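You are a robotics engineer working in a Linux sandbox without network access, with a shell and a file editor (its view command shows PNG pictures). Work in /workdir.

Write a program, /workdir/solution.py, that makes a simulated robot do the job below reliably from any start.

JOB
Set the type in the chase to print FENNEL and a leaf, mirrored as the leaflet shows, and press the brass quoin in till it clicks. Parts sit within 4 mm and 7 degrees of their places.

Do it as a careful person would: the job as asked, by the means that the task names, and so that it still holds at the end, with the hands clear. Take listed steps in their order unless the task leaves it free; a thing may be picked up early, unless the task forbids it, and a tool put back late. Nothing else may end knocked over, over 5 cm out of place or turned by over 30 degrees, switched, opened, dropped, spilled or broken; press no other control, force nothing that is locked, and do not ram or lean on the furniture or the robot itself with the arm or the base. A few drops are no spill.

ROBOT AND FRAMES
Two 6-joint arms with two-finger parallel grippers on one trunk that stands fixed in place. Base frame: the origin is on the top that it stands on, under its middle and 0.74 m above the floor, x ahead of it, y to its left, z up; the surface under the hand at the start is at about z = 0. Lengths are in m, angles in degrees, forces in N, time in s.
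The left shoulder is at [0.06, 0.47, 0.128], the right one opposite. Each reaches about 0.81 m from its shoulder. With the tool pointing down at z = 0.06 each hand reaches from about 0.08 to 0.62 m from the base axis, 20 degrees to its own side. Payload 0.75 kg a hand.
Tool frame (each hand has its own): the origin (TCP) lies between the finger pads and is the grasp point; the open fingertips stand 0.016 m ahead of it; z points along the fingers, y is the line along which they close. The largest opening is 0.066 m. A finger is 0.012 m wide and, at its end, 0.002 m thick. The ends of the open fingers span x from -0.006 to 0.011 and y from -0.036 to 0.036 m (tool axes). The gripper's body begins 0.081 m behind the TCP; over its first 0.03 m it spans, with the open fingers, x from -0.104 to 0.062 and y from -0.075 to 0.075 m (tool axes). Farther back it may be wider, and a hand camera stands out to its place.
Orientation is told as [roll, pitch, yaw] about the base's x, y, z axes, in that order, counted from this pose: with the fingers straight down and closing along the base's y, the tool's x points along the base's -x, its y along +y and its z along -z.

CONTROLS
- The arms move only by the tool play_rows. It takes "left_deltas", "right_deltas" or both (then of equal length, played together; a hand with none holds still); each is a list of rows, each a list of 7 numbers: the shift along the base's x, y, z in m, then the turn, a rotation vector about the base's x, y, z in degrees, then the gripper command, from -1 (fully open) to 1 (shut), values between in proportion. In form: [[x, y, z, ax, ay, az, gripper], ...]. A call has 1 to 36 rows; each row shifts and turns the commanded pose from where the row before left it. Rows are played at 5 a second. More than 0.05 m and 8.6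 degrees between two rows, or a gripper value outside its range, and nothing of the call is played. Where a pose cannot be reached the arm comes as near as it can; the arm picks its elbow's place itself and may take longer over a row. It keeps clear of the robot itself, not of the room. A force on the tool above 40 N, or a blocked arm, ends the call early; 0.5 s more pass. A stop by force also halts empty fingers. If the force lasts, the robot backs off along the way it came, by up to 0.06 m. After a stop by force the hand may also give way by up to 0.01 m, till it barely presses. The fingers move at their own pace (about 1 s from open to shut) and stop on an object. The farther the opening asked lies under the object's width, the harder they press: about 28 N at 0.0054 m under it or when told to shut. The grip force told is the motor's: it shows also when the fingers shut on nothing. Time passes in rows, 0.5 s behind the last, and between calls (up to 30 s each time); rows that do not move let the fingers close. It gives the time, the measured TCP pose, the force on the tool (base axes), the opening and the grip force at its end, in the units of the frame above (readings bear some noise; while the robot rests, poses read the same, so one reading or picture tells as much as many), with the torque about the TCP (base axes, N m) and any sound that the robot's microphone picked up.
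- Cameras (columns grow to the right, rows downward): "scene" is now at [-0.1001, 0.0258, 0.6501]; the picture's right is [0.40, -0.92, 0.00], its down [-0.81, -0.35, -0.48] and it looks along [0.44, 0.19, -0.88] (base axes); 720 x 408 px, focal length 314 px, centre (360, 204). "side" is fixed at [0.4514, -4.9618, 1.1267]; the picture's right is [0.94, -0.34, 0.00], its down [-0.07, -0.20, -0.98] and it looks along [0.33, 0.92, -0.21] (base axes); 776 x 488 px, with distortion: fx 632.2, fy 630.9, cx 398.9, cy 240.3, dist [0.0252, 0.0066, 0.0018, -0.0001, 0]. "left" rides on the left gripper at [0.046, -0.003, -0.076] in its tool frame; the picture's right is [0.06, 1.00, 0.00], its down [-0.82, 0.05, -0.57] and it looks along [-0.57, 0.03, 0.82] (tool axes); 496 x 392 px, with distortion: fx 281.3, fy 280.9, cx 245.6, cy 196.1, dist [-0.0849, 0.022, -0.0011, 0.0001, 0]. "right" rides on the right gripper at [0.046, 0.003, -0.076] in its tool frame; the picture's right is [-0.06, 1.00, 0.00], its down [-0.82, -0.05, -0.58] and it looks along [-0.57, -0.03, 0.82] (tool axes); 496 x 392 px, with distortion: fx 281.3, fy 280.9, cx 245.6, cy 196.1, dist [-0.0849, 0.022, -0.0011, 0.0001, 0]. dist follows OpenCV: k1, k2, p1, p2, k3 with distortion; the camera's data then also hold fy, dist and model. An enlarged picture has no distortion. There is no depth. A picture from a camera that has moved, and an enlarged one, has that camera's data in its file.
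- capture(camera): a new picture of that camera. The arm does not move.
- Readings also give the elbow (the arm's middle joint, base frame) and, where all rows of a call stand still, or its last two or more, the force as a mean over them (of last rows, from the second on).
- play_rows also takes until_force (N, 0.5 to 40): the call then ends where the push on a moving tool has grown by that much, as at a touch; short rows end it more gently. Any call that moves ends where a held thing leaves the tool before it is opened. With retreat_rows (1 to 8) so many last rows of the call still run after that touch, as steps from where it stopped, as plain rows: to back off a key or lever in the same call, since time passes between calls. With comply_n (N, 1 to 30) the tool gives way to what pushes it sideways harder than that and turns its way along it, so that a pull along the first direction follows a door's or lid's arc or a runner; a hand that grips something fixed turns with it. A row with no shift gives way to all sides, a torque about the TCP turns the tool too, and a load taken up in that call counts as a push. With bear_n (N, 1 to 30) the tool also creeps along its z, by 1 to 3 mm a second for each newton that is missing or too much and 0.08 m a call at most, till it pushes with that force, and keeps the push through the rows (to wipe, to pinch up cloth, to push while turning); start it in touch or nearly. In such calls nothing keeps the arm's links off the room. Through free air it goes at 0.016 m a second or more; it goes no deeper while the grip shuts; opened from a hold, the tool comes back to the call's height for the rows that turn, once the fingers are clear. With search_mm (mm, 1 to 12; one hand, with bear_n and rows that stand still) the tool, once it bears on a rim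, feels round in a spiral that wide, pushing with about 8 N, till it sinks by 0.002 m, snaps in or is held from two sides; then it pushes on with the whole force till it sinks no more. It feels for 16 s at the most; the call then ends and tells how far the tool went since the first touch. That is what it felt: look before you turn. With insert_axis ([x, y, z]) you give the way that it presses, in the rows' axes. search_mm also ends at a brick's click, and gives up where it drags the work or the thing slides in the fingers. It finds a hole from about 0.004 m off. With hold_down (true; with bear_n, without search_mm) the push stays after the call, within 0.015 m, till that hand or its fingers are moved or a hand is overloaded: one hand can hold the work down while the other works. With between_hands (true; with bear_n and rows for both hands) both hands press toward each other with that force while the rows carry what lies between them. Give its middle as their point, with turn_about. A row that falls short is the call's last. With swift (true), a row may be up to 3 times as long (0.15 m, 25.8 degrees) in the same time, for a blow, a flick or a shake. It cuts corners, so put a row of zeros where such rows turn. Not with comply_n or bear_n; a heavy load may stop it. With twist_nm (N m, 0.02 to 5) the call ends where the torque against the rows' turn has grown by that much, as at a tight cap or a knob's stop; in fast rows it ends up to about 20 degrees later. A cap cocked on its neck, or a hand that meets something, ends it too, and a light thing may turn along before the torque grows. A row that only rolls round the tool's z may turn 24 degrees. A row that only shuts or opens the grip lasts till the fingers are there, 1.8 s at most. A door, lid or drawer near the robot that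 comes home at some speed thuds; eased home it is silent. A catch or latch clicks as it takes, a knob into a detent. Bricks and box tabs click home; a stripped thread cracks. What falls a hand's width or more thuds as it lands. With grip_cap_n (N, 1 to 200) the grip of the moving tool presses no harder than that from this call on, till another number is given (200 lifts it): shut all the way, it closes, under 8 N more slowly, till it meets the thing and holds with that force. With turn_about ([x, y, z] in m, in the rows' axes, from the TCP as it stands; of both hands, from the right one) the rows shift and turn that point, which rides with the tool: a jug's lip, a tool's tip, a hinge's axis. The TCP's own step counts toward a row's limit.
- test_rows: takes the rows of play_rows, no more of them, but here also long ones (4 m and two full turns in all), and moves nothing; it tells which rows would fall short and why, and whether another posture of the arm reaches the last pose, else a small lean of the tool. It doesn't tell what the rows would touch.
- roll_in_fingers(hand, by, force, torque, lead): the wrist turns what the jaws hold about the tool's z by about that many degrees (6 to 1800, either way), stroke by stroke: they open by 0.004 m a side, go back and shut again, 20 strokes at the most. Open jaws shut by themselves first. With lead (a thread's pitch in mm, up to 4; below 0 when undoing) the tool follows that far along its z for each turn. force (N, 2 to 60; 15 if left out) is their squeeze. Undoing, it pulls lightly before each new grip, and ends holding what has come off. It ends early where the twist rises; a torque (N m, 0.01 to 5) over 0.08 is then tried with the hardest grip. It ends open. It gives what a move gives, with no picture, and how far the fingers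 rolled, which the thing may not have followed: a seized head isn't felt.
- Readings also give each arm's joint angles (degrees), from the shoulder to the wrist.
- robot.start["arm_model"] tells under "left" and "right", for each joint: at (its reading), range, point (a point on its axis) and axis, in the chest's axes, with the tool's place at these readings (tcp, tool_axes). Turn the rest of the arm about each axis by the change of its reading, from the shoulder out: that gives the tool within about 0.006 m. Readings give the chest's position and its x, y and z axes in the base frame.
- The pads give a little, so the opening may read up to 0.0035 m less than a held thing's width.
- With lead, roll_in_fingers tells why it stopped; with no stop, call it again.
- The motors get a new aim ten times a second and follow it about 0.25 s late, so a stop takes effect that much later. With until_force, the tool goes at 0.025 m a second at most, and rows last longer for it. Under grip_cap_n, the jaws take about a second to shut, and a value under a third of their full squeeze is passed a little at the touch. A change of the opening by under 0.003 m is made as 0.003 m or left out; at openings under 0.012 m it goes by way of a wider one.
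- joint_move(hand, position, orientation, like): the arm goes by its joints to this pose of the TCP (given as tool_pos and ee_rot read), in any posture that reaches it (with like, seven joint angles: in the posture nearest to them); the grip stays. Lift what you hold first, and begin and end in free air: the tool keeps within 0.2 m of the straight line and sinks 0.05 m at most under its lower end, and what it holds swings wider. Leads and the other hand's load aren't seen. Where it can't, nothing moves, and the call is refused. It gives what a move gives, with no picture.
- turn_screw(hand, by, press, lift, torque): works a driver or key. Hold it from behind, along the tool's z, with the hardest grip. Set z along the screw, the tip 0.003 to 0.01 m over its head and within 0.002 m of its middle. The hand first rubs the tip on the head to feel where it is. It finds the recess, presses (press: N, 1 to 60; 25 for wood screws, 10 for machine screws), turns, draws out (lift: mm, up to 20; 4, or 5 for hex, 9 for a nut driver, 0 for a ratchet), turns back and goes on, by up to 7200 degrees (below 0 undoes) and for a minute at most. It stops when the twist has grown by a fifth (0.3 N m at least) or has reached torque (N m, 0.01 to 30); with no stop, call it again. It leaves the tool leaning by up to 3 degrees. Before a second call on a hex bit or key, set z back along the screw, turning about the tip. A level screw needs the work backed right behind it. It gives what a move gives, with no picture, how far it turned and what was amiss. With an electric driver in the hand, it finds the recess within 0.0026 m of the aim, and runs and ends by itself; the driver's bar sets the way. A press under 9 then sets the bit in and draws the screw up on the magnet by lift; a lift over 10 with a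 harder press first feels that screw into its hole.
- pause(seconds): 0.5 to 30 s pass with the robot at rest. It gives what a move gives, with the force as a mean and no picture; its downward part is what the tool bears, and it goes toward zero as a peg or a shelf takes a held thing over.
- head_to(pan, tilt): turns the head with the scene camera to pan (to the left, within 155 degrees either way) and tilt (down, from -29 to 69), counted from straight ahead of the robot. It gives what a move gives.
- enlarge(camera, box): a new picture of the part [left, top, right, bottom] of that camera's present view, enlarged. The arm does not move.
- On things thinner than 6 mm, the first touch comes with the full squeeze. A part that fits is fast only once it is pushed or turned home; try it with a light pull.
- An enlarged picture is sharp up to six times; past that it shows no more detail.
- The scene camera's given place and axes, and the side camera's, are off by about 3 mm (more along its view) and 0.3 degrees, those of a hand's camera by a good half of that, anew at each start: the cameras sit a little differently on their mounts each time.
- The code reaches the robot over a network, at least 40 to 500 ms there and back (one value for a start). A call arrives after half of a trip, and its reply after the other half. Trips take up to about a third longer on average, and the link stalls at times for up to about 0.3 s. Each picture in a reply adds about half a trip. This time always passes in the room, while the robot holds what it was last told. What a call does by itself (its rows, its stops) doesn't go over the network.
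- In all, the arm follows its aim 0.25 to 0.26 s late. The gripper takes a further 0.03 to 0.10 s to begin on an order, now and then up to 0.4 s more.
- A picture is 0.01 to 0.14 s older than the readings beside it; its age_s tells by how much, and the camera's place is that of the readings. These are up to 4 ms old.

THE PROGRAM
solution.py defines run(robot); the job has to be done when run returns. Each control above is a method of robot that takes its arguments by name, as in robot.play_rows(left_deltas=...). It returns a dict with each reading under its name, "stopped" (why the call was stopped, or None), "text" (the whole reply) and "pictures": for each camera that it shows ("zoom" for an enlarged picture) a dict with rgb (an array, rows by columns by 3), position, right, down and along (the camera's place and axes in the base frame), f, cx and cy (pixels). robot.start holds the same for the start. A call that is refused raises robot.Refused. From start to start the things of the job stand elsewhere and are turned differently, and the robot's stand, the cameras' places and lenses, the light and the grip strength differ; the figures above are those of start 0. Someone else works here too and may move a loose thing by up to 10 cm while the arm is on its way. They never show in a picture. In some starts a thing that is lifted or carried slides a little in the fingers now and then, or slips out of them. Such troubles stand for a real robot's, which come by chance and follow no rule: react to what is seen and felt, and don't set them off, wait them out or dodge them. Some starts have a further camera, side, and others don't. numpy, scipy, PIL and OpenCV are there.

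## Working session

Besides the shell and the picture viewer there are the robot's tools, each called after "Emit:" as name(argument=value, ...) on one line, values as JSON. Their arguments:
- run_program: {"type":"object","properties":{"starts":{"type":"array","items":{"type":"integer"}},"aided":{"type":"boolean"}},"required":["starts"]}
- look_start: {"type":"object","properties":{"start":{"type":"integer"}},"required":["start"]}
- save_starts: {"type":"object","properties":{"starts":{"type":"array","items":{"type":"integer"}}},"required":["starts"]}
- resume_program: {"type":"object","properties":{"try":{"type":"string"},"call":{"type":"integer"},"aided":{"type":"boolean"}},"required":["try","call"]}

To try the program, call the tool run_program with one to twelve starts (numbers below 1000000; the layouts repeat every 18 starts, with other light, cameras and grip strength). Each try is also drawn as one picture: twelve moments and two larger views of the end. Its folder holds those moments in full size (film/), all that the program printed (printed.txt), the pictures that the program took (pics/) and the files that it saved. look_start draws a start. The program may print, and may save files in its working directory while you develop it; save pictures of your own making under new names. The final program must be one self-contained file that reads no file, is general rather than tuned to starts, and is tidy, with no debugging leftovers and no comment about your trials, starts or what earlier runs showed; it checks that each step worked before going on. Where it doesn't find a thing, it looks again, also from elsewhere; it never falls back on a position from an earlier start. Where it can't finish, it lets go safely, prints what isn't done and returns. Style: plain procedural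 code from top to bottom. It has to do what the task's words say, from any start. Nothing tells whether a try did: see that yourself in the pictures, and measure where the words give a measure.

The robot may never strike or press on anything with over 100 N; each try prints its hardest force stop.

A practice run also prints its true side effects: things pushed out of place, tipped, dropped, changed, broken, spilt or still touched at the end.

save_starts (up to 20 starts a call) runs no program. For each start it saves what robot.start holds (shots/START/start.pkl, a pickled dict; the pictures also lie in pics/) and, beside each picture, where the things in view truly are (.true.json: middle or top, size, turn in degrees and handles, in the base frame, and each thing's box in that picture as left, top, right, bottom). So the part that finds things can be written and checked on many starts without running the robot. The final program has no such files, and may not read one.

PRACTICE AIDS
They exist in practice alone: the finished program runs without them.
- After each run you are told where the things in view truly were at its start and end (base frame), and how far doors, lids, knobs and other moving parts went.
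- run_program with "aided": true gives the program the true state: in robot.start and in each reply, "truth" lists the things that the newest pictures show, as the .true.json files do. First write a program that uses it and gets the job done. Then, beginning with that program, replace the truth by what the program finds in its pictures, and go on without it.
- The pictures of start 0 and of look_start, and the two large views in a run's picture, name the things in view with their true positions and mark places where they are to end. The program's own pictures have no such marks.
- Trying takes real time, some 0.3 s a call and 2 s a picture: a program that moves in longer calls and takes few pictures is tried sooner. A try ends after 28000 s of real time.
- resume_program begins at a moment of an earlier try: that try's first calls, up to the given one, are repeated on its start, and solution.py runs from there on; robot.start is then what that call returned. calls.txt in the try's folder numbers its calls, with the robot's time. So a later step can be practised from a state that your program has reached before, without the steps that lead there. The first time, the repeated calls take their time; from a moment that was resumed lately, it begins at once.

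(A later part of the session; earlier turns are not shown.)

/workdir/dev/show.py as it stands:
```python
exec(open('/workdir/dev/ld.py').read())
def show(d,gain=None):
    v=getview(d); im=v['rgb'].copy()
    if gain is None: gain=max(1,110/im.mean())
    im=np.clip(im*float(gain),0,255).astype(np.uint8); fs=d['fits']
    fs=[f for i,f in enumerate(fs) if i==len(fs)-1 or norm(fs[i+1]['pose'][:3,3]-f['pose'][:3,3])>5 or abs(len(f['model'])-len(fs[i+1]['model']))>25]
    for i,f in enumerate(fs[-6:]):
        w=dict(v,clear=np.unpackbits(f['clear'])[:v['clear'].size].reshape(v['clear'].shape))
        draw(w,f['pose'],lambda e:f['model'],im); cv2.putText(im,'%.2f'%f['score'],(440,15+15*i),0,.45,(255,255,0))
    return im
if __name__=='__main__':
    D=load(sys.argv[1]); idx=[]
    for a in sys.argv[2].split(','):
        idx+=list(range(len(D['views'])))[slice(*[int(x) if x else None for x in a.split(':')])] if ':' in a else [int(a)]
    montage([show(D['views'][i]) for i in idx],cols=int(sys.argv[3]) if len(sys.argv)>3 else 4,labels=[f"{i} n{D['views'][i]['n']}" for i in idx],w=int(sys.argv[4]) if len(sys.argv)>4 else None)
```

Emit:
run_program(starts=[0], aided=true)

```text
start 0: the program ran to its end; ended at 171 s after 134 calls; force stops 0; side effects: none; picture: runs/012_start0/film.png
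truly, at the start (base frame, m): leaf ornament block middle [0.218, 0.495, 0.012], turned -62.0 degrees; letter l block middle [0.37, -0.02, 0.012], turned 46.0 degrees; letter e block middle [0.278, -0.056, 0.012], turned 100.0 degrees; letter n block middle [0.366, 0.346, 0.012], turned 100.0 degrees; letter n block middle [0.104, 0.241, 0.012], turned 7.0 degrees; letter e block middle [0.229, -0.168, 0.012], turned -57.0 degrees; letter f block middle [0.33, 0.477, 0.012], turned -45.0 degrees; brass quoin middle [0.225, -0.099, 0.01], turned 19.0 degrees; letter t block middle [0.37, 0.22, 0.012], turned -90.0 degrees; yard calathea middle [0.673, -0.455, 0.095], turned -111.0 degrees; leaflet middle [0.576, 0.268, 0.133], turned -99.0 degrees; type chase middle [0.275, 0.15, 0.011], turned -90.0 degrees; letter h block middle [0.37, 0.08, 0.012], turned -90.0 degrees
truly, at the end (base frame, m): leaf ornament block middle [0.218, 0.495, 0.012], turned -62.0 degrees; letter l block middle [0.37, -0.02, 0.012], turned 46.0 degrees; letter e block middle [0.278, -0.056, 0.012], turned 100.0 degrees; letter n block middle [0.275, 0.086, 0.023], turned 90.0 degrees; letter n block middle [0.274, 0.114, 0.023], turned -90.0 degrees; letter e block middle [0.229, -0.168, 0.012], turned -57.0 degrees; letter f block middle [0.275, 0.062, 0.023], turned -90.0 degrees; brass quoin middle [0.225, -0.099, 0.01], turned 19.0 degrees; type chase middle [0.275, 0.15, 0.011], turned -90.0 degrees; letter h block middle [0.37, 0.08, 0.012], turned -90.0 degrees; letter t block middle [0.37, 0.22, 0.012], turned -90.0 degrees; yard calathea middle [0.673, -0.455, 0.095], turned -111.0 degrees; leaflet middle [0.576, 0.268, 0.133], turned -99.0 degrees
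.3  -0.04] hand [-0.79  0.27  2.55 -1.25 -0.27 -0.39] [-5.0, 11.0, 9.8]
  look 0.76 0.78 rel [36.12 -0.42 11.81 -1.22 -0.28  0.  ] chase [ 1.01  0.58  0.57  0.01  0.3  -0.06] hand [-0.75  0.28  2.54 -1.03 -0.09 -0.27] [-5.7, 13.0, 10.9]
 set 0.75 0.73 [36.15 -0.68 10.54  0.18 -0.2   0.02] want 35.53009994710747
 piece leaf 0.82 [ 7.51  2.25 -0.17 -0.37  0.3  -0.58]
     settle [  2.75   0.48 -12.68   0.29   1.11  -0.21]
     settle [  3.34   0.49 -11.37   0.29   1.11  -0.21]
     settle [  3.56   0.49 -11.16   0.28   1.11  -0.2 ]
     settle [  3.76   0.5  -11.06   0.29   1.11  -0.1 ]
     settle [  3.85   0.5  -10.85   0.29   1.11  -0.1 ]
     settle [  3.83   0.69 -10.55   0.33   1.02  -0.1 ]
 piece leaf 0.81 [-0.32  0.63  0.89 -0.49  0.59  0.25]
     settle [  0.73   1.09 -16.63  -0.1   -0.49   0.08]
     settle [  0.72   1.1  -16.63  -0.09  -0.49   0.08]
     settle [  0.72   1.1  -16.53  -0.09  -0.49   0.08]
     settle [  0.62   1.09 -16.53  -0.09  -0.49   0.08]
     settle [  0.62   1.09 -16.53  -0.09  -0.49   0.08]
     settle [  0.61   1.11 -16.44  -0.09  -0.48   0.09]
 grip 0.0 19.8 [ -4.66   0.52 -24.78   0.19  -0.29   0.09]
 in hand 0.19 [-1.83  5.04  0.14  0.08  0.03  0.26] 0.0
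  look 0.20 0.80 rel [-2.48  0.39 34.68  5.74  1.47 -0.17] chase [ 0.8   0.44  0.77  0.06  0.12 -0.13] hand [-3.82  3.38  0.15  0.23  0.33  0.49] [0.4, 0.1, 5.0]
     settle [-0.89 -1.8   2.22 -0.22  0.21  0.21]
     settle [-0.29 -0.41  0.72 -0.01  0.09 -0.3 ]
  look 0.17 0.82 rel [ 3.39 -0.51 23.18  4.41 -0.34  0.21] chase [ 1.    0.45  0.69  0.04  0.07 -0.16] hand [-4.42  2.93  0.49  0.03  0.25  0.7 ] [0.8, 0.2, 5.5]
   want [ 2.4   0.7  24.23  5.    0.    0.  ]
     settle [ 1.11  0.95  0.97  0.34 -0.59 -0.2 ]
  look 0.25 0.78 rel [-0.06  0.25 12.78  4.71  0.22 -0.02] chase [ 1.14  0.34  0.51  0.03  0.06 -0.11] hand [-6.84  2.4   0.34 -0.36  0.44  0.46] [1.7, -0.4, 6.0]
  look 0.19 0.82 rel [ 0.12 -0.97 17.41  4.95  0.35 -0.14] chase [ 0.97  0.22  0.44  0.02  0.09 -0.09] hand [-6.29  7.38  0.17 -0.04  0.38  0.46] [6.6, -10.8, -4.7]
  look 0.34 0.77 rel [-3.57 -0.69  5.94 -0.19  0.37 -0.28] chase [ 0.68  0.37  0.62 -0.02  0.15 -0.12] hand [-8.68  5.58  1.    0.22  0.16  0.36] [-8.2, 10.5, 0.6]
  look 0.25 0.81 rel [ 4.03 -0.16  7.78 -0.24  1.58 -0.03] chase [ 0.91  0.48  0.4  -0.    0.16 -0.1 ] hand [-7.12  2.29 -0.33 -0.26  1.12  0.51] [-1.9, 2.8, 1.8]
 set 0.39 0.72 [10.28 -0.51  8.53  0.46 -0.44  0.1 ] want 5.895485860800719
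calls 134 views 44 cpu 6 clock [170.8]
```

```bash
cd /workdir; cat runs/012_start0/printed.txt | cut -c1-210; python3 dev/show.py 012 3:15
```

```text
True
chase 0.77 [-7.06  6.71 -0.08  0.88  1.8  -2.29] -> [-0.1   0.1   0.32  0.07  0.18 -0.01] [ -0.     0.09   0.08  -0.56  -1.9   -0.02 277.07 151.63 -92.44]
chase 0.79 [ 3.45 -0.7  -2.12  0.03  0.86  0.06] -> [ 0.12 -0.16 -0.66 -0.08  0.23  0.  ] [  0.    -0.09   0.08  -1.02  -2.09   2.15 283.38 152.06 -90.36]
chase 0.8 [-0.23  0.08  0.04  0.06 -0.23  0.04] -> [-0.07  0.04  0.03  0.04 -0.15  0.04] [  0.01  -0.08   0.07  -0.94  -2.05   2.13 282.9  151.97 -90.33]
 piece F 0.8 [ 7.59  1.62 -1.18 -0.67  0.24 -0.26]
     settle [ 0.51 -0.38 -1.23 -0.09 -0.1  -0.02]
 piece F 0.86 [ 0.04  0.2   0.38 -0.15  0.33  0.26]
     settle [ 0.3   0.55  0.05  0.3  -0.   -0.29]
 grip 28.9 27.6 [-3.34  1.02 -7.81  0.22  0.12 -0.59]
 in hand 0.88 [-0.03  0.33  0.62  0.09  0.11  0.01] 28.9
  look 0.72 0.80 rel [82.41  1.1  31.76  5.1   0.28  0.11] chase [ 2.08  0.39  1.    0.15  0.31 -0.13] hand [-0.4   0.22  1.25 -0.14 -0.2   0.03] [-0.5, 2.6, 3.8]
     settle [ 1.07  0.23  3.81 -0.03 -0.38  0.66]
     settle [-0.51 -1.83  3.12 -0.58  0.12  0.07]
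     settle [ 0.68  0.91 -0.48 -0.1  -0.29 -0.05]
  look 0.70 0.79 rel [84.17  2.   27.63  5.61 -0.34 -0.76] chase [ 2.03  0.53  0.64  0.2   0.26 -0.17] hand [-0.49  0.21  1.32 -0.06 -0.27 -0.46] [1.1, -1.7, 5.6]
   want [84.    0.7  24.23  5.    0.    0.  ]
     settle [-1.18  0.14 -3.4   0.32  0.61  0.78]
     settle [ 0.31 -0.29  0.68  0.01  0.    0.06]
  look 0.64 0.80 rel [84.7   0.29 19.    5.69 -0.    0.5 ] chase [ 1.98  0.69  0.67  0.18  0.22 -0.1 ] hand [-0.43  0.16  1.34  0.68 -0.07 -0.13] [0.7, -4.1, 18.4]
  look 0.64 0.81 rel [84.67 -0.09 18.77  6.41 -0.39  0.56] chase [ 2.1   0.62  0.48  0.13  0.17 -0.13] hand [-0.47  0.19  1.31  0.67 -0.16  0.02] [8.2, -13.0, 0.4]
  look 0.64 0.80 rel [84.87  0.65 19.8   2.42 -0.19  0.15] chase [ 2.04  0.71  0.48  0.04  0.33 -0.11] hand [-0.45  0.09  1.6   1.31  0.58 -0.04] [-6.2, 15.8, 17.5]
  look 0.41 0.80 rel [89.42  0.95 17.19  0.06  2.13  0.59] chase [ 2.18  0.83  0.62  0.16  0.33 -0.14] hand [-0.61 -0.02  3.15 -0.06  2.01 -0.37] [-7.7, 20.7, 23.0]
 set 0.82 0.83 [84.62 -0.67 11.14 -0.4  -0.9  -0.07] want 87.5
 piece N 0.83 [ 7.92  2.33 -1.24  0.01 -0.   -0.71]
     settle [ 0.49 -1.67 -2.09  0.44  0.03  0.02]
     settle [ 0.26 -2.21  1.23 -0.02 -0.13  0.02]
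     settle [ 0.96 -0.04  1.03 -0.21 -0.06  0.02]
 piece N 0.9 [-0.34  0.33  1.05  0.02  0.24 -0.08]
     settle [ 0.91  2.65 -1.41  0.59  0.15 -0.01]
     settle [ 1.42 -1.6   0.96 -0.45 -0.2  -0.42]
     settle [ 1.7   0.66  1.08  0.16 -0.31 -0.32]
     settle [-0.68 -0.85 -0.08 -0.1  -0.04  0.08]
 grip 28.9 27.4 [-2.92 -1.82 -9.29 -0.07 -0.01  0.48]
 in hand 0.87 [ 1.06  0.28 -0.6   0.16  0.13 -0.01] 28.9
  look 0.80 0.80 rel [56.93  1.59 36.87  5.38 -0.25  0.12] chase [ 1.89  0.28  1.19  0.1   0.13 -0.12] hand [ 0.58  0.25  0.46 -0.4  -0.49 -0.38] [2.6, -0.7, 5.1]
     settle [ 1.15 -1.73  5.01 -0.86 -0.09  0.07]
     settle [ 0.24  1.23  2.77 -0.17 -0.2   0.07]
     settle [-2.28  0.39 -0.29  0.12  0.1   0.18]
     settle [ 0.54  0.24 -0.27  0.04 -0.01 -0.02]
  look 0.79 0.77 rel [57.9   3.8  25.43  5.23  0.16  0.08] chase [ 1.67  0.23  0.67  0.06  0.04 -0.15] hand [ 0.51  0.28  0.61 -0.74 -0.2  -0.32] [1.2, -2.3, 5.2]
   want [57.37  0.7  24.23  5.    0.    0.  ]
     settle [-3.07  0.58 -1.18 -0.15  0.23 -0.09]
     settle [-0.9   1.07  0.63  0.43 -0.29 -0.29]
  look 0.80 0.79 rel [57.79  0.47 19.52  6.59 -0.18 -0.25] chase [ 1.49  0.37  0.77  0.01  0.1  -0.13] hand [ 0.41  0.22  1.13  0.2   0.05 -0.33] [2.7, -6.0, 15.3]
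  look 0.77 0.80 rel [56.08 -2.59 17.21  5.86  0.01  0.11] chase [ 1.86  0.07  1.14 -0.06  0.16 -0.39] hand [ 0.16  0.21  1.71 -0.29 -0.23 -0.28] [5.1, -3.0, 6.5]
  look 0.78 0.76 rel [55.24 -0.86 12.27  0.4  -0.2  -0.29] chase [ 1.43  0.53  0.88 -0.02  0.16 -0.04] hand [ 0.18  0.34  1.89 -1.09 -0.56 -0.52] [-2.4, 12.0, 10.0]
  look 0.79 0.82 rel [62.9  -0.57 11.07 -0.78  0.21  0.  ] chase [ 1.56  0.43  0.63 -0.16  0.22 -0.06] hand [ 0.37  0.33  1.4  -1.44 -0.42 -0.41] [-3.0, 14.8, 11.0]
 set 0.77 0.73 [63.03 -0.09 10.17  0.33 -0.2  -0.08] want 60.86923090769288
 piece N 0.8 [ 8.65  0.5  -1.12  0.02 -0.1  -0.59]
     settle [ 2.04 -3.45  0.84 -1.23  0.02  0.13]
     settle [-0.33  0.15 -0.05  0.37 -0.11  0.23]
 piece N 0.89 [-0.11  0.64  1.16 -0.75  0.02 -0.18]
     settle [-0.25 -0.31  1.05  0.    0.36 -0.1 ]
 grip 28.9 28.1 [-3.86 -0.37 -7.01  0.04  0.46 -0.1 ]
 in hand 0.9 [-0.19  0.23  1.08 -0.07  0.39 -0.09] 28.9
  look 0.79 0.78 rel [32.9   1.33 32.51  3.86  1.15  0.31] chase [ 1.12  0.45  0.47  0.06  0.33 -0.06] hand [-0.44  0.26  1.49 -0.25  0.32  0.2 ] [0.1, -0.9, 5.4]
     settle [ 0.57 -2.35  9.71 -1.25 -1.03 -0.03]
     settle [-1.49 -1.9   3.82 -0.59  0.04  0.01]
     settle [ 1.7   0.95 -1.84  0.6  -0.31 -0.2 ]
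     settle [-0.76 -0.89 -0.65 -0.08  0.32  0.31]
  look 0.70 0.79 rel [32.87 -0.79 22.32  5.09 -0.2  -0.03] chase [ 1.42  0.6   0.64  0.01  0.25 -0.12] hand [-0.4   0.19  1.19 -0.07  0.29  0.05] [1.0, -0.3, 5.5]
   want [32.03  0.7  24.23  5.    0.    0.  ]
     settle [1.51 0.8  1.89 0.2  0.09 0.04]
     settle [ 1.1  -1.87  1.87 -0.42 -0.28  0.02]
     settle [ 0.38 -0.08  1.72  0.17 -0.3   0.03]
  look 0.70 0.76 rel [32.98  2.31 19.48  5.64 -0.36 -0.17] chase [ 1.06  0.56  0.54 -0.02  0.29 -0.02] hand [-0.42  0.17  1.27 -0.23  0.43 -0.07] [-2.6, 5.4, 7.7]
  look 0.73 0.78 rel [32.83 -2.29 19.59  4.11 -0.34  0.2 ] chase [ 1.1   0.55  0.58 -0.01  0.27 -0.07] hand [-0.75  0.27  2.31 -1.13  0.25 -0.04] [7.5, -4.9, 0.5]
  look 0.76 0.79 rel [30.31 -0.48 11.86 -0.84 -0.45 -0.57] chase [ 1.05  0.66  0.53 -0.11  0.3  -0.04] hand [-0.79  0.27  2.55 -1.25 -0.27 -0.39] [-5.0, 11.0, 9.8]
  look 0.76 0.78 rel [36.12 -0.42 11.81 -1.22 -0.28  0.  ] chase [ 1.01  0.58  0.57  0.01  0.3  -0.06] hand [-0.75  0.28  2.54 -1.03 -0.09 -0.27] [-5.7, 13.0, 10.9]
 set 0.75 0.73 [36.15 -0.68 10.54  0.18 -0.2   0.02] want 35.53009994710747
 piece leaf 0.82 [ 7.51  2.25 -0.17 -0.37  0.3  -0.58]
     settle [  2.75   0.48 -12.68   0.29   1.11  -0.21]
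     settle [  3.34   0.49 -11.37   0.29   1.11  -0.21]
     settle [  3.56   0.49 -11.16   0.28   1.11  -0.2 ]
     settle [  3.76   0.5  -11.06   0.29   1.11  -0.1 ]
     settle [  3.85   0.5  -10.85   0.29   1.11  -0.1 ]
     settle [  3.83   0.69 -10.55   0.33   1.02  -0.1 ]
 piece leaf 0.81 [-0.32  0.63  0.89 -0.49  0.59  0.25]
     settle [  0.73   1.09 -16.63  -0.1   -0.49   0.08]
     settle [  0.72   1.1  -16.63  -0.09  -0.49   0.08]
     settle [  0.72   1.1  -16.53  -0.09  -0.49   0.08]
     settle [  0.62   1.09 -16.53  -0.09  -0.49   0.08]
     settle [  0.62   1.09 -16.53  -0.09  -0.49   0.08]
     settle [  0.61   1.11 -16.44  -0.09  -0.48   0.09]
 grip 0.0 19.8 [ -4.66   0.52 -24.78   0.19  -0.29   0.09]
 in hand 0.19 [-1.83  5.04  0.14  0.08  0.03  0.26] 0.0
  look 0.20 0.80 rel [-2.48  0.39 34.68  5.74  1.47 -0.17] chase [ 0.8   0.44  0.77  0.06  0.12 -0.13] hand [-3.82  3.38  0.15  0.23  0.33  0.49] [0.4, 0.1, 5.0]
     settle [-0.89 -1.8   2.22 -0.22  0.21  0.21]
     settle [-0.29 -0.41  0.72 -0.01  0.09 -0.3 ]
  look 0.17 0.82 rel [ 3.39 -0.51 23.18  4.41 -0.34  0.21] chase [ 1.    0.45  0.69  0.04  0.07 -0.16] hand [-4.42  2.93  0.49  0.03  0.25  0.7 ] [0.8, 0.2, 5.5]
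   want [ 2.4   0.7  24.23  5.    0.    0.  ]
     settle [ 1.11  0.95  0.97  0.34 -0.59 -0.2 ]
  look 0.25 0.78 rel [-0.06  0.25 12.78  4.71  0.22 -0.02] chase [ 1.14  0.34  0.51  0.03  0.06 -0.11] hand [-6.84  2.4   0.34 -0.36  0.44  0.46] [1.7, -0.4, 6.0]
  look 0.19 0.82 rel [ 0.12 -0.97 17.41  4.95  0.35 -0.14] chase [ 0.97  0.22  0.44  0.02  0.09 -0.09] hand [-6.29  7.38  0.17 -0.04  0.38  0.46] [6.6, -10.8, -4.7]
  look 0.34 0.77 rel [-3.57 -0.69  5.94 -0.19  0.37 -0.28] chase [ 0.68  0.37  0.62 -0.02  0.15 -0.12] hand [-8.68  5.58  1.    0.22  0.16  0.36] [-8.2, 10.5, 0.6]
  look 0.25 0.81 rel [ 4.03 -0.16  7.78 -0.24  1.58 -0.03] chase [ 0.91  0.48  0.4  -0.    0.16 -0.1 ] hand [-7.12  2.29 -0.33 -0.26  1.12  0.51] [-1.9, 2.8, 1.8]
 set 0.39 0.72 [10.28 -0.51  8.53  0.46 -0.44  0.1 ] want 5.895485860800719
calls 134 views 44 cpu 6 clock [170.8]
```

View /tmp/a.png

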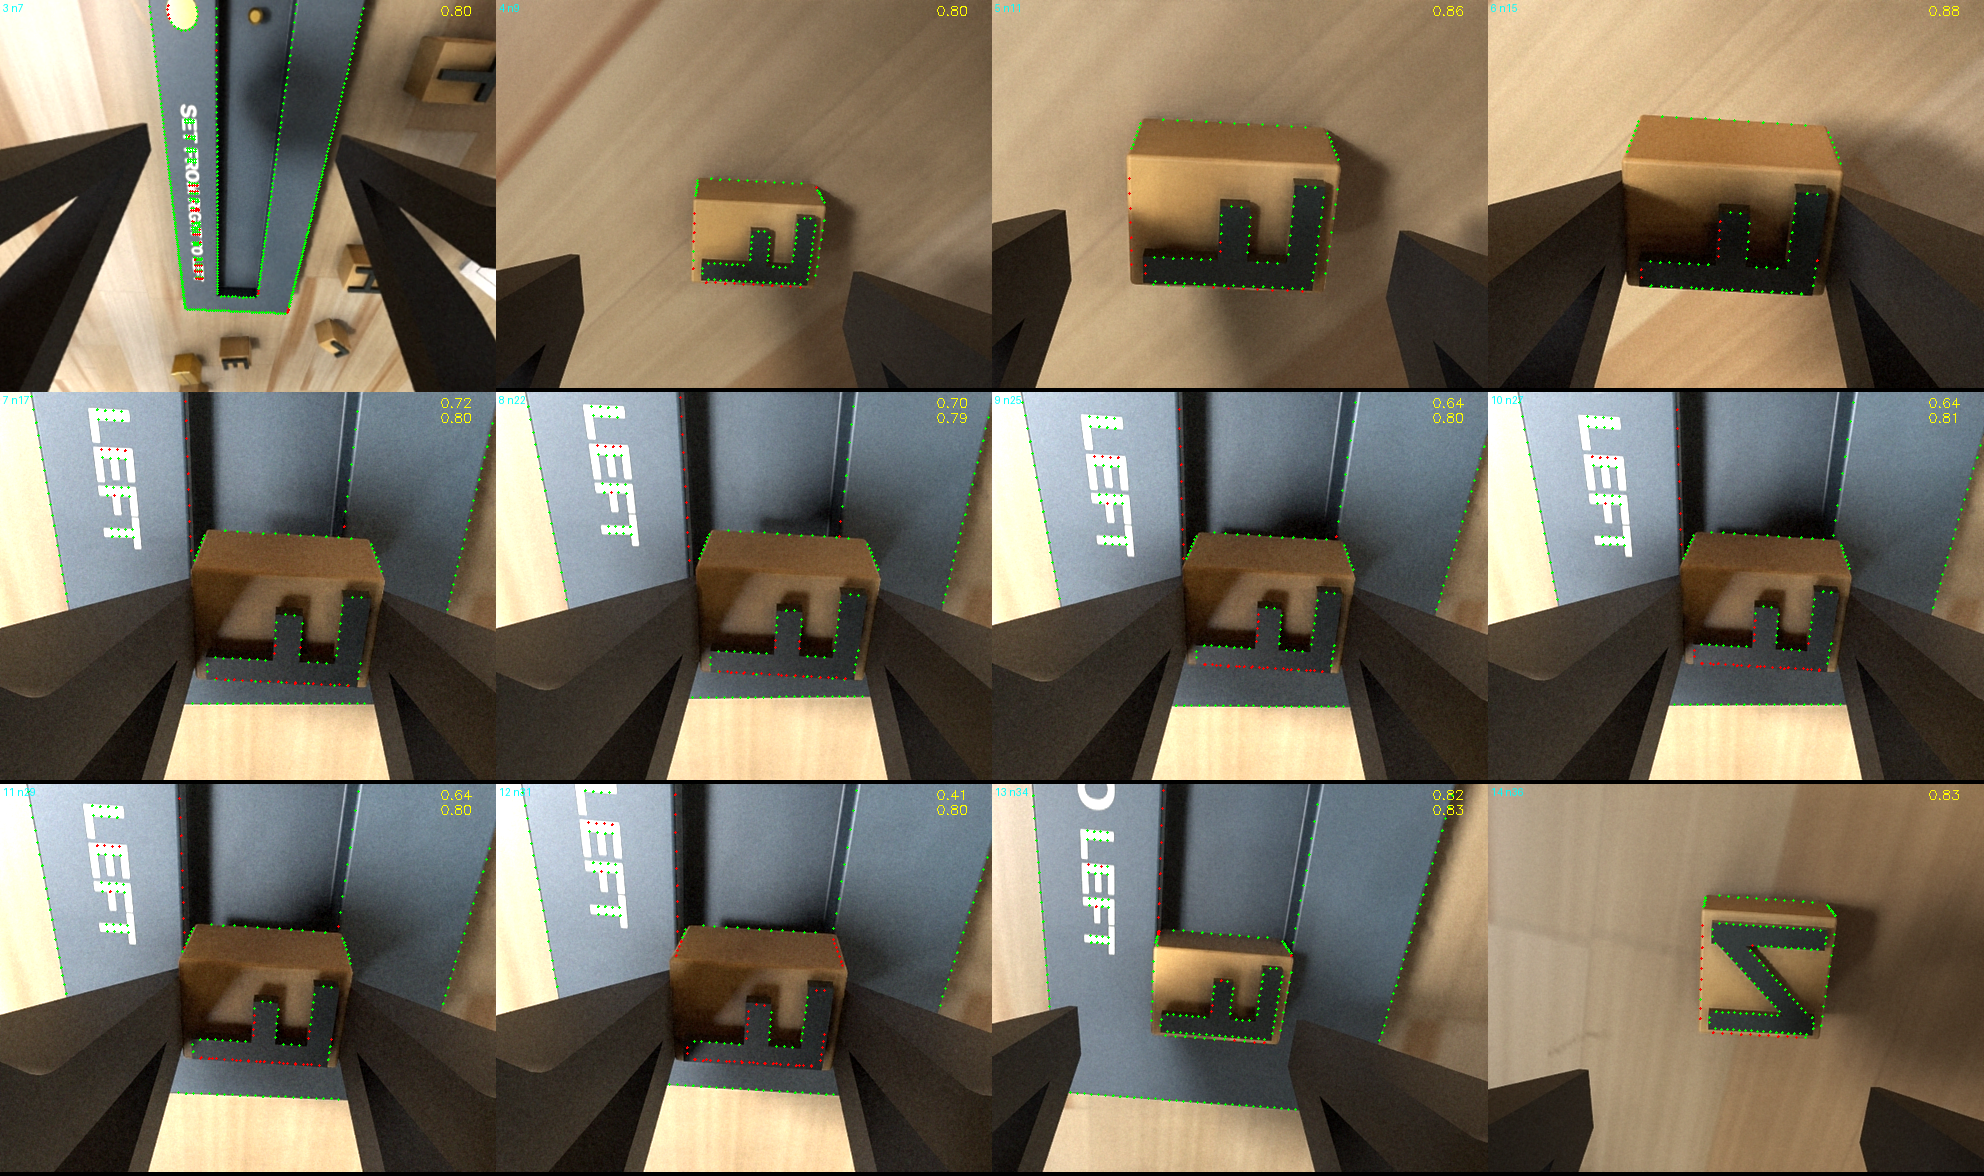

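```bash
cd /workdir && ls && ls src dev runs | head -100 && cat src/a_head.py
```

```text
__pycache__
dev
pics
runs
shots
solution.py
src
start0
dev:
base.py
e1.py
e2.py
e3.py
hook.py
ld.py
leaf.pkl
m1.py
m2.py
m3.py
m4.py
m5.py
m6.py
m7.py
m8.py
m9.py
mk.sh
mont.py
show.py
truth.py
vis0.py

runs:
002_start9
003_start9
004_start0
005_start0
006_start0
007_start0
008_start10
008_start13
008_start14
008_start15
008_start2
008_start3
008_start4
008_start8
009_start1
010_start0
011_start0
012_start0

src:
a_head.py
b_vision.py
c_motion.py
d_find.py
"""Sets FENNEL and a leaf in the chase, from right to left, and presses the quoin home.

Lengths are in mm and angles in degrees, except in the calls to the robot.
"""
import cv2
import numpy as np
from numpy.linalg import inv, norm
from scipy.spatial.transform import Rotation

# The pieces. In a piece's frame x runs along the line, y to the letter's top and z up.
LINE = ('F', 'E', 'N', 'N', 'E', 'L', 'leaf', 'quoin')
WIDTH = {'F': 20, 'E': 22, 'N': 27.5, 'L': 17.8, 'leaf': 33, 'quoin': 22, 'T': 25, 'H': 30}
DEPTH, HEIGHT, RELIEF = 30, 20, 3
SYMMETRIC = ('N', 'H', 'quoin')
GLYPH = {
    'F': [(3.8, -12.5), (7.8, -12.5), (7.8, 12.5), (-7.8, 12.5), (-7.8, 8.45), (3.8, 8.45),
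          (3.8, 2.5), (-4.4, 2.5), (-4.4, -1.55), (3.8, -1.55)],
    'E': [(-9.05, -12.5), (9.05, -12.5), (9.05, 12.5), (-9.05, 12.5), (-9.05, 8.45), (5, 8.45),
          (5, 2.5), (-4.8, 2.5), (-4.8, -1.55), (5, -1.55), (5, -8.45), (-9.05, -8.45)],
    'N': [(-11.55, -12.5), (-7.5, -12.5), (-7.5, -11.25), (7.5, 5.1), (7.5, -12.5), (11.55, -12.5),
          (11.55, 12.5), (7.5, 12.5), (7.5, 11.25), (-7.5, -5.1), (-7.5, 12.5), (-11.55, 12.5)],
    'L': [(-6.85, -12.5), (6.85, -12.5), (6.85, 12.5), (2.8, 12.5), (2.8, -8.45), (-6.85, -8.45)],
    'T': [(-2, -12.5), (2, -12.5), (2, 8.45), (10.3, 8.45), (10.3, 12.5), (-10.3, 12.5), (-10.3, 8.45), (-2, 8.45)],
    'H': [(-12.9, -12.5), (-8.8, -12.5), (-8.8, -1.55), (8.8, -1.55), (8.8, -12.5), (12.9, -12.5),
          (12.9, 12.5), (8.8, 12.5), (8.8, 2.5), (-8.8, 2.5), (-8.8, 12.5), (-12.9, 12.5)],
    'leaf': [(10.8, 9.3), (8.5, 9.7), (6.4, 9.2), (3.7, 9.5), (1.2, 8), (-2.7, 7.9), (-4.7, 5.4), (-7.9, 4.9),
             (-8.6, 4.2), (-9.3, 1.5), (-11.5, 0.2), (-11.7, -3), (-12.4, -5.5), (-11.2, -9.1), (-10, -10),
             (-7.4, -11.3), (-5.3, -10.8), (-3, -11.5), (-1.6, -11.3), (-0.7, -9.9), (0.4, -9.3), (2, -9.3),
             (3.4, -8.7), (4.5, -5.4), (7.4, -3.7), (8, -0.2), (9.9, 2), (10.3, 5.2), (11.1, 6.7), (11.1, 8.6)],
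}

# The chase: half sizes of its outline and its slot, the height of its rim, and what is printed on it.
CHASE, SLOT, RIM, PRINT = (117.9, 42), (97.7, 15.6), 20, 0.1
DOT = (-86.5, -29, 6)
TEXT_BAND, STEM = (-32.4, -25.5), 1.5
TEXT_STEMS = (-42.15, -33.65, -26.6, -20.35, -5.45, 0.35, 5.65, 12.95, 23.4, 27.9, 32.35, 41.4, 56.1, 62.4, 68.95, 76.8)

# The hand. Its frame is the tool frame turned upright: with the fingers down, z is up and the camera is at -x.
# FINGER is the outline of a fingertip as that camera sees it, y counted from the pad.
FINGER = [(-11.15, 9.7, -1.24), (-8.15, 2.65, -16.76), (-8.3, 0, -16.55), (1.23, -0.08, -16.5), (7.21, 1.6, -0.35)]
PAD = np.array([-3.5, 0, -16.5])
OPEN = 66
BITE = 8
HANDS = ('left', 'right')

# Cues for edges: rising warmth (red over blue), rising lightness, or any contrast.
WARM, LIGHT, ANY = 0, 1, 2
STILL = np.zeros(6)
# How far each joint trails its command when it moves, for its friction.
LAG = np.array([0.2, 1.1, 0.27, 0.42, 0.35, 0.36])
SEAT = 10.5
```

```bash
cd /workdir && cat src/b_vision.py
```

```text
# ---------------------------------------------------------------- poses

def rigid(shift=(0, 0, 0), turn=(0, 0, 0)):
    """A 4x4 pose from a shift and a rotation vector."""
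    pose = np.eye(4)
    pose[:3, :3] = cv2.Rodrigues(np.radians(np.array(turn, float)))[0]
    pose[:3, 3] = shift
    return pose


def turn_of(matrix):
    return Rotation.from_matrix(matrix[:3, :3]).as_rotvec(degrees=True)


def yaw_of(pose):
    return np.degrees(np.arctan2(pose[1, 0] - pose[0, 1], pose[0, 0] + pose[1, 1]))


def tilt_of(pose):
    return np.degrees(np.arccos(np.clip(pose[2, 2], -1, 1)))


def step_between(start, end):
    """The shift and the turn, both in base axes, that lead from one pose to another."""
    return np.r_[end[:3, 3] - start[:3, 3], turn_of(end[:3, :3] @ start[:3, :3].T)]


def stepped(pose, step):
    moved = rigid(turn=step[3:]) @ pose
    moved[:3, 3] = pose[:3, 3] + step[:3]
    return moved


def raised(pose, height):
    return rigid((0, 0, height)) @ pose


def carry(pose, points):
    return np.asarray(points, float) @ pose[:3, :3].T + pose[:3, 3]


def wrap(angle):
    return (angle + 180) % 360 - 180


# ---------------------------------------------------------------- edge models
# A model has a row for each point on an edge: place, direction, cue.
# The cue's value rises to the right of the direction, as the camera sees it.

def edge(start, end, cue, spacing=1.5):
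    start, end = np.array(start, float), np.array(end, float)
    length = norm(end - start)
    count = max(1, int(length / spacing))
    along = (np.arange(count)[:, None] + 1) / (count + 1)
    return np.c_[start + along * (end - start), np.tile(np.r_[(end - start) / length, cue], (count, 1))]


def loop(corners, height, cue, spacing=1.5):
    corners = [(x, y, height) for x, y in corners]
    return np.vstack([edge(a, b, cue, spacing) for a, b in zip(corners, corners[1:] + corners[:1])])


def rectangle(half_x, half_y):
    return [(-half_x, -half_y), (half_x, -half_y), (half_x, half_y), (-half_x, half_y)]


def box_outline(half, centre, eye, cue, spacing=1.5):
    """The edges of a box that bound it as seen from eye, running anticlockwise."""
    rows = []
    for axis in range(3):
        i, j = (axis + 1) % 3, (axis + 2) % 3
        for side_i in (-1, 1):
            for side_j in (-1, 1):
                sees_i = side_i * (eye[i] - centre[i]) > half[i]
                sees_j = side_j * (eye[j] - centre[j]) > half[j]
                if sees_i != sees_j:
                    middle, way = np.array(centre, float), np.zeros(3)
                    middle[i] += side_i * half[i]
                    middle[j] += side_j * half[j]
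                    way[axis] = (half[axis] - 1) * side_i * side_j * (1 if sees_i else -1)
                    rows.append(edge(middle - way, middle + way, cue, spacing))
    return np.vstack(rows) if rows else np.empty((0, 7))


def piece_model(kind, eye):
    """A piece in its own frame: the origin is in the middle of its shoulder, z is up."""
    body = box_outline((WIDTH[kind] / 2 - 0.15, DEPTH / 2 - 0.15, HEIGHT / 2 - 0.15), (0, 0, -HEIGHT / 2), eye, ANY, 2.5)
    if kind == 'quoin':
        return np.vstack([body] + [loop(rectangle(0.4, 14.1), 0, cue, 2.5) for cue in (WARM, LIGHT)])
    return np.vstack([body, loop(GLYPH[kind], RELIEF, WARM)])


def chase_model(eye):
    """The chase in its own frame: the origin is in the middle of the slot, level with the rim."""
    rim = loop(rectangle(*CHASE), -0.5, WARM, 2)
    outward = np.c_[rim[:, 4], -rim[:, 3]]
    rim = rim[((eye[:2] - rim[:, :2]) * outward).sum(1) < 0]
    around = np.radians(np.arange(360, 0, -15))
    dot = loop(np.c_[np.cos(around), np.sin(around)] * DOT[2] + DOT[:2], PRINT, WARM)
    rows = [rim, dot, loop(rectangle(*SLOT), 0, LIGHT, 3)]
    low, high = TEXT_BAND
    for x in TEXT_STEMS:
        rows.append(edge((x - STEM / 2, low, PRINT), (x - STEM / 2, high, PRINT), LIGHT))
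        rows.append(edge((x + STEM / 2, high, PRINT), (x + STEM / 2, low, PRINT), LIGHT))
    return np.vstack(rows)


def finger_corners(opening, side):
    return (np.array(FINGER) + (0, opening / 2, 0)) * (1, side, 1)


def finger_model(opening):
    rows = []
    for side in (1, -1):
        back, outer, near, far, inner = finger_corners(opening, side)
        for a, b in ((back, outer), (near, far), (far, inner)):
            rows.append(edge(*((a, b) if side > 0 else (b, a)), LIGHT, 0.8))
    return np.vstack(rows)


# ---------------------------------------------------------------- pictures

def project(view, pose, points):
    seen = carry(inv(view['camera']) @ pose, points)
    return seen[..., :2] / np.maximum(seen[..., 2:], 1) * view['focal'] + view['centre']


def eye_in(view, pose):
    return (inv(pose) @ view['camera'])[:3, 3]


def pixels_per_mm(view, pose):
    return view['focal'][0] / max(20, norm(eye_in(view, pose)))


def slopes(cues, blur, clear):
    """Gradients of warmth and of lightness, each in units of its own grain."""
    smooth = cv2.GaussianBlur(cues, (0, 0), blur)
    field = np.dstack([cv2.Sobel(smooth[..., c], cv2.CV_32F, *way) / 8 for c in (0, 1) for way in ((1, 0), (0, 1))])
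    for c, floor in ((0, 0.004), (2, 0.008)):
        field[..., c:c + 2] /= floor + np.median(np.r_[0, np.hypot(field[..., c], field[..., c + 1])[clear > 0]])
    return field


def make_view(picture, camera, tool, opening):
    """A picture without distortion, with its cues and with the fingers masked out."""
    focal = np.array([picture['f'], picture.get('fy', picture['f'])])
    centre = np.array([picture['cx'], picture['cy']])
    rgb = np.ascontiguousarray(picture['rgb'], np.uint8)
    if 'dist' in picture:
        lens = np.array([[focal[0], 0, centre[0]], [0, focal[1], centre[1]], [0, 0, 1]])
        rgb = cv2.undistort(rgb, lens, np.array(picture['dist'], float))
    level = np.log(cv2.GaussianBlur(rgb.astype(np.float32), (0, 0), 0.6) + 12)
    cues = np.dstack([level[..., 0] - level[..., 2], level.mean(2)])
    view = dict(camera=camera, tool=tool, opening=opening, focal=focal, centre=centre, cues=cues)
    clear = np.zeros(rgb.shape[:2], np.uint8)
    clear[3:-3, 3:-3] = 1
    for side in (1, -1):
        back, outer, near, far, inner = project(view, tool, finger_corners(opening - 1, side) - (0.5, 0, 0.5))
        wedge = [outer + 60 * (back - outer), outer, near, far, far + 60 * (inner - far)]
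        cv2.fillPoly(clear, [np.round(wedge).astype(np.int32)], 0)
    return dict(view, clear=clear, slopes=slopes(cues, 0.8, clear))


def hide(view, pose, half, centre):
    """Masks out what a box covers."""
    corners = np.array([(x, y, z) for x in (-1, 1) for y in (-1, 1) for z in (-1, 1)]) * half + centre
    hull = cv2.convexHull(np.round(project(view, pose, corners)).astype(np.int32))
    return dict(view, clear=cv2.fillConvexPoly(view['clear'].copy(), hull, 0))


def sample(image, places):
    return cv2.remap(image, np.ascontiguousarray(places, np.float32), None, cv2.INTER_LINEAR)


def lay_over(view, pose, model):
    """The model's points in the picture, and the normals of their edges."""
    places = project(view, pose, model[:, :3])
    way = project(view, pose, model[:, :3] + 0.1 * model[:, 3:6]) - places
    way /= norm(way, axis=1, keepdims=True) + 1e-9
    return places, np.c_[-way[:, 1], way[:, 0]]


def find_edges(view, pose, model, reach):
    """Looks across each model edge for the picture's edge, as far as reach pixels."""
    places, normals = lay_over(view, pose, model)
    steps = np.linspace(-reach - 1, reach + 1, int(4 * reach) + 5)
    across = places[:, None] + steps[:, None] * normals[:, None]
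    field = np.mean([sample(view['slopes'], across + k * normals[:, None, ::-1] * (1, -1)) for k in (-1.5, 0, 1.5)], 0)
    warm, light = (field[..., c] * normals[:, :1] + field[..., c + 1] * normals[:, 1:] for c in (0, 2))
    strength = np.maximum(np.choose(model[:, 6:].astype(int), [warm, light, np.hypot(warm, light)]), 0)
    peaks = (strength[:, 1:-1] >= strength[:, :-2]) & (strength[:, 1:-1] > strength[:, 2:])
    merit = peaks * strength[:, 1:-1] * np.exp(-0.5 * (steps[1:-1] / reach) ** 2)
    best = merit.argmax(1) + 1
    before, top, after = (strength[np.arange(len(best)), best + k] for k in (-1, 0, 1))
    offset = steps[best] + (steps[1] - steps[0]) * np.clip((after - before) / (4 * top - 2 * before - 2 * after + 1e-6), -1, 1)
    visible = sample(view['clear'], places[:, None])[:, 0] > 0
    trust = visible * (merit.max(1) > 0) * top ** 2 / (top ** 2 + 6)
    return places + offset[:, None] * normals, normals, trust, visible


def fit(view, pose, model_for, doubt, reach=2.0, prior=None):
    """Refines a pose on the picture's edges. doubt is how far off it may be, in its own axes.

    Returns the pose, the share of the visible edges that agree, their number, and the pose's covariance.
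    """
    prior = pose if prior is None else prior
    stiffness = np.diag(1 / np.array(doubt, float) ** 2)
    scale = pixels_per_mm(view, pose)
    fine = max(1.5, 0.4 * scale)
    for span in np.geomspace(max(fine, reach * scale), fine, 5).tolist() + [fine]:
        model = model_for(eye_in(view, pose))
        found, normals, trust, visible = find_edges(view, pose, model, span)
        for _ in range(3):
            def misses(trial):
                return ((project(view, trial, model[:, :3]) - found) * normals).sum(1)
            miss = misses(pose)
            slope = np.array([misses(pose @ rigid(d[:3], d[3:])) - miss for d in np.eye(6) * 0.01]).T / 0.01
            weight = trust / (1 + (miss / (0.3 * span)) ** 2) ** 2 / (0.6 * span) ** 2
            drift = inv(prior) @ pose
            certainty = slope.T @ (slope * weight[:, None]) + stiffness
            step = -np.linalg.solve(certainty, slope.T @ (weight * miss) + stiffness @ np.r_[drift[:3, 3], turn_of(drift)])
            pose = pose @ rigid(step[:3], step[3:])
    agree = trust / (1 + (miss / (0.6 * fine)) ** 4)
    return dict(pose=pose, score=agree.sum() / max(1, visible.sum()), share=visible.mean(), spread=inv(certainty))


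def flatten(view, plane, size, grain):
    """The cues and the mask as they lie on the xy plane of a pose, size cells to each side of its origin."""
    cells = np.arange(-size, size + 1) * grain
    x, y = np.meshgrid(cells, cells)
    places = project(view, plane, np.dstack([x, y, 0 * x]))
    blur = max(0.3, 0.4 * grain * pixels_per_mm(view, plane))
    clear = cv2.erode(sample(view['clear'], places), np.ones((3, 3)))
    return sample(cv2.GaussianBlur(view['cues'], (0, 0), blur), places), clear


def search(view, plane, trials, span, grain=0.8):
    """Slides each (pose, model) of trials along a plane by up to span. Returns the best (score, pose) of each."""
    eye = eye_in(view, plane)

    def on_plane(pose, points):
        points = carry(inv(plane) @ pose, points)
        return (eye + (points - eye) * eye[2] / (eye[2] - points[:, 2:])) @ (1, 1j, 0) / grain

    laid = [(on_plane(pose, model[:, :3]), on_plane(pose, model[:, :3] + 0.1 * model[:, 3:6])) for pose, model in trials]
    radius = int(span / grain)
    size = radius + int(max(np.abs(places).max() for places, _ in laid)) + 2
    cues, clear = flatten(view, plane, size, grain)
    warm, light = np.moveaxis(slopes(cues, 0.8, clear).view(np.complex64) * clear[..., None], 2, 0)
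    fields = np.array([warm / (abs(warm) + 3), light / (abs(light) + 3),
                       (warm ** 2 + light ** 2) / (abs(warm) ** 2 + abs(light) ** 2 + 12)])
    windows = np.lib.stride_tricks.sliding_window_view(fields, (2 * radius + 1,) * 2, axis=(1, 2))
    results = []
    for (pose, model), (places, ahead) in zip(trials, laid):
        cue = model[:, 6].astype(int)
        normals = (-1j * (ahead - places) / (abs(ahead - places) + 1e-9)) ** np.where(cue == ANY, 2, 1)
        rows, columns = np.round([places.imag, places.real]).astype(int) + size - radius
        votes = np.tensordot(normals.conj().astype(np.complex64), windows[cue, rows, columns], 1).real / len(cue)
        row, column = np.unravel_index(votes.argmax(), votes.shape)
        shift = plane[:3, :2] @ (column - radius, row - radius) * grain
        results.append((votes.max(), rigid(shift) @ pose))
    return results
```

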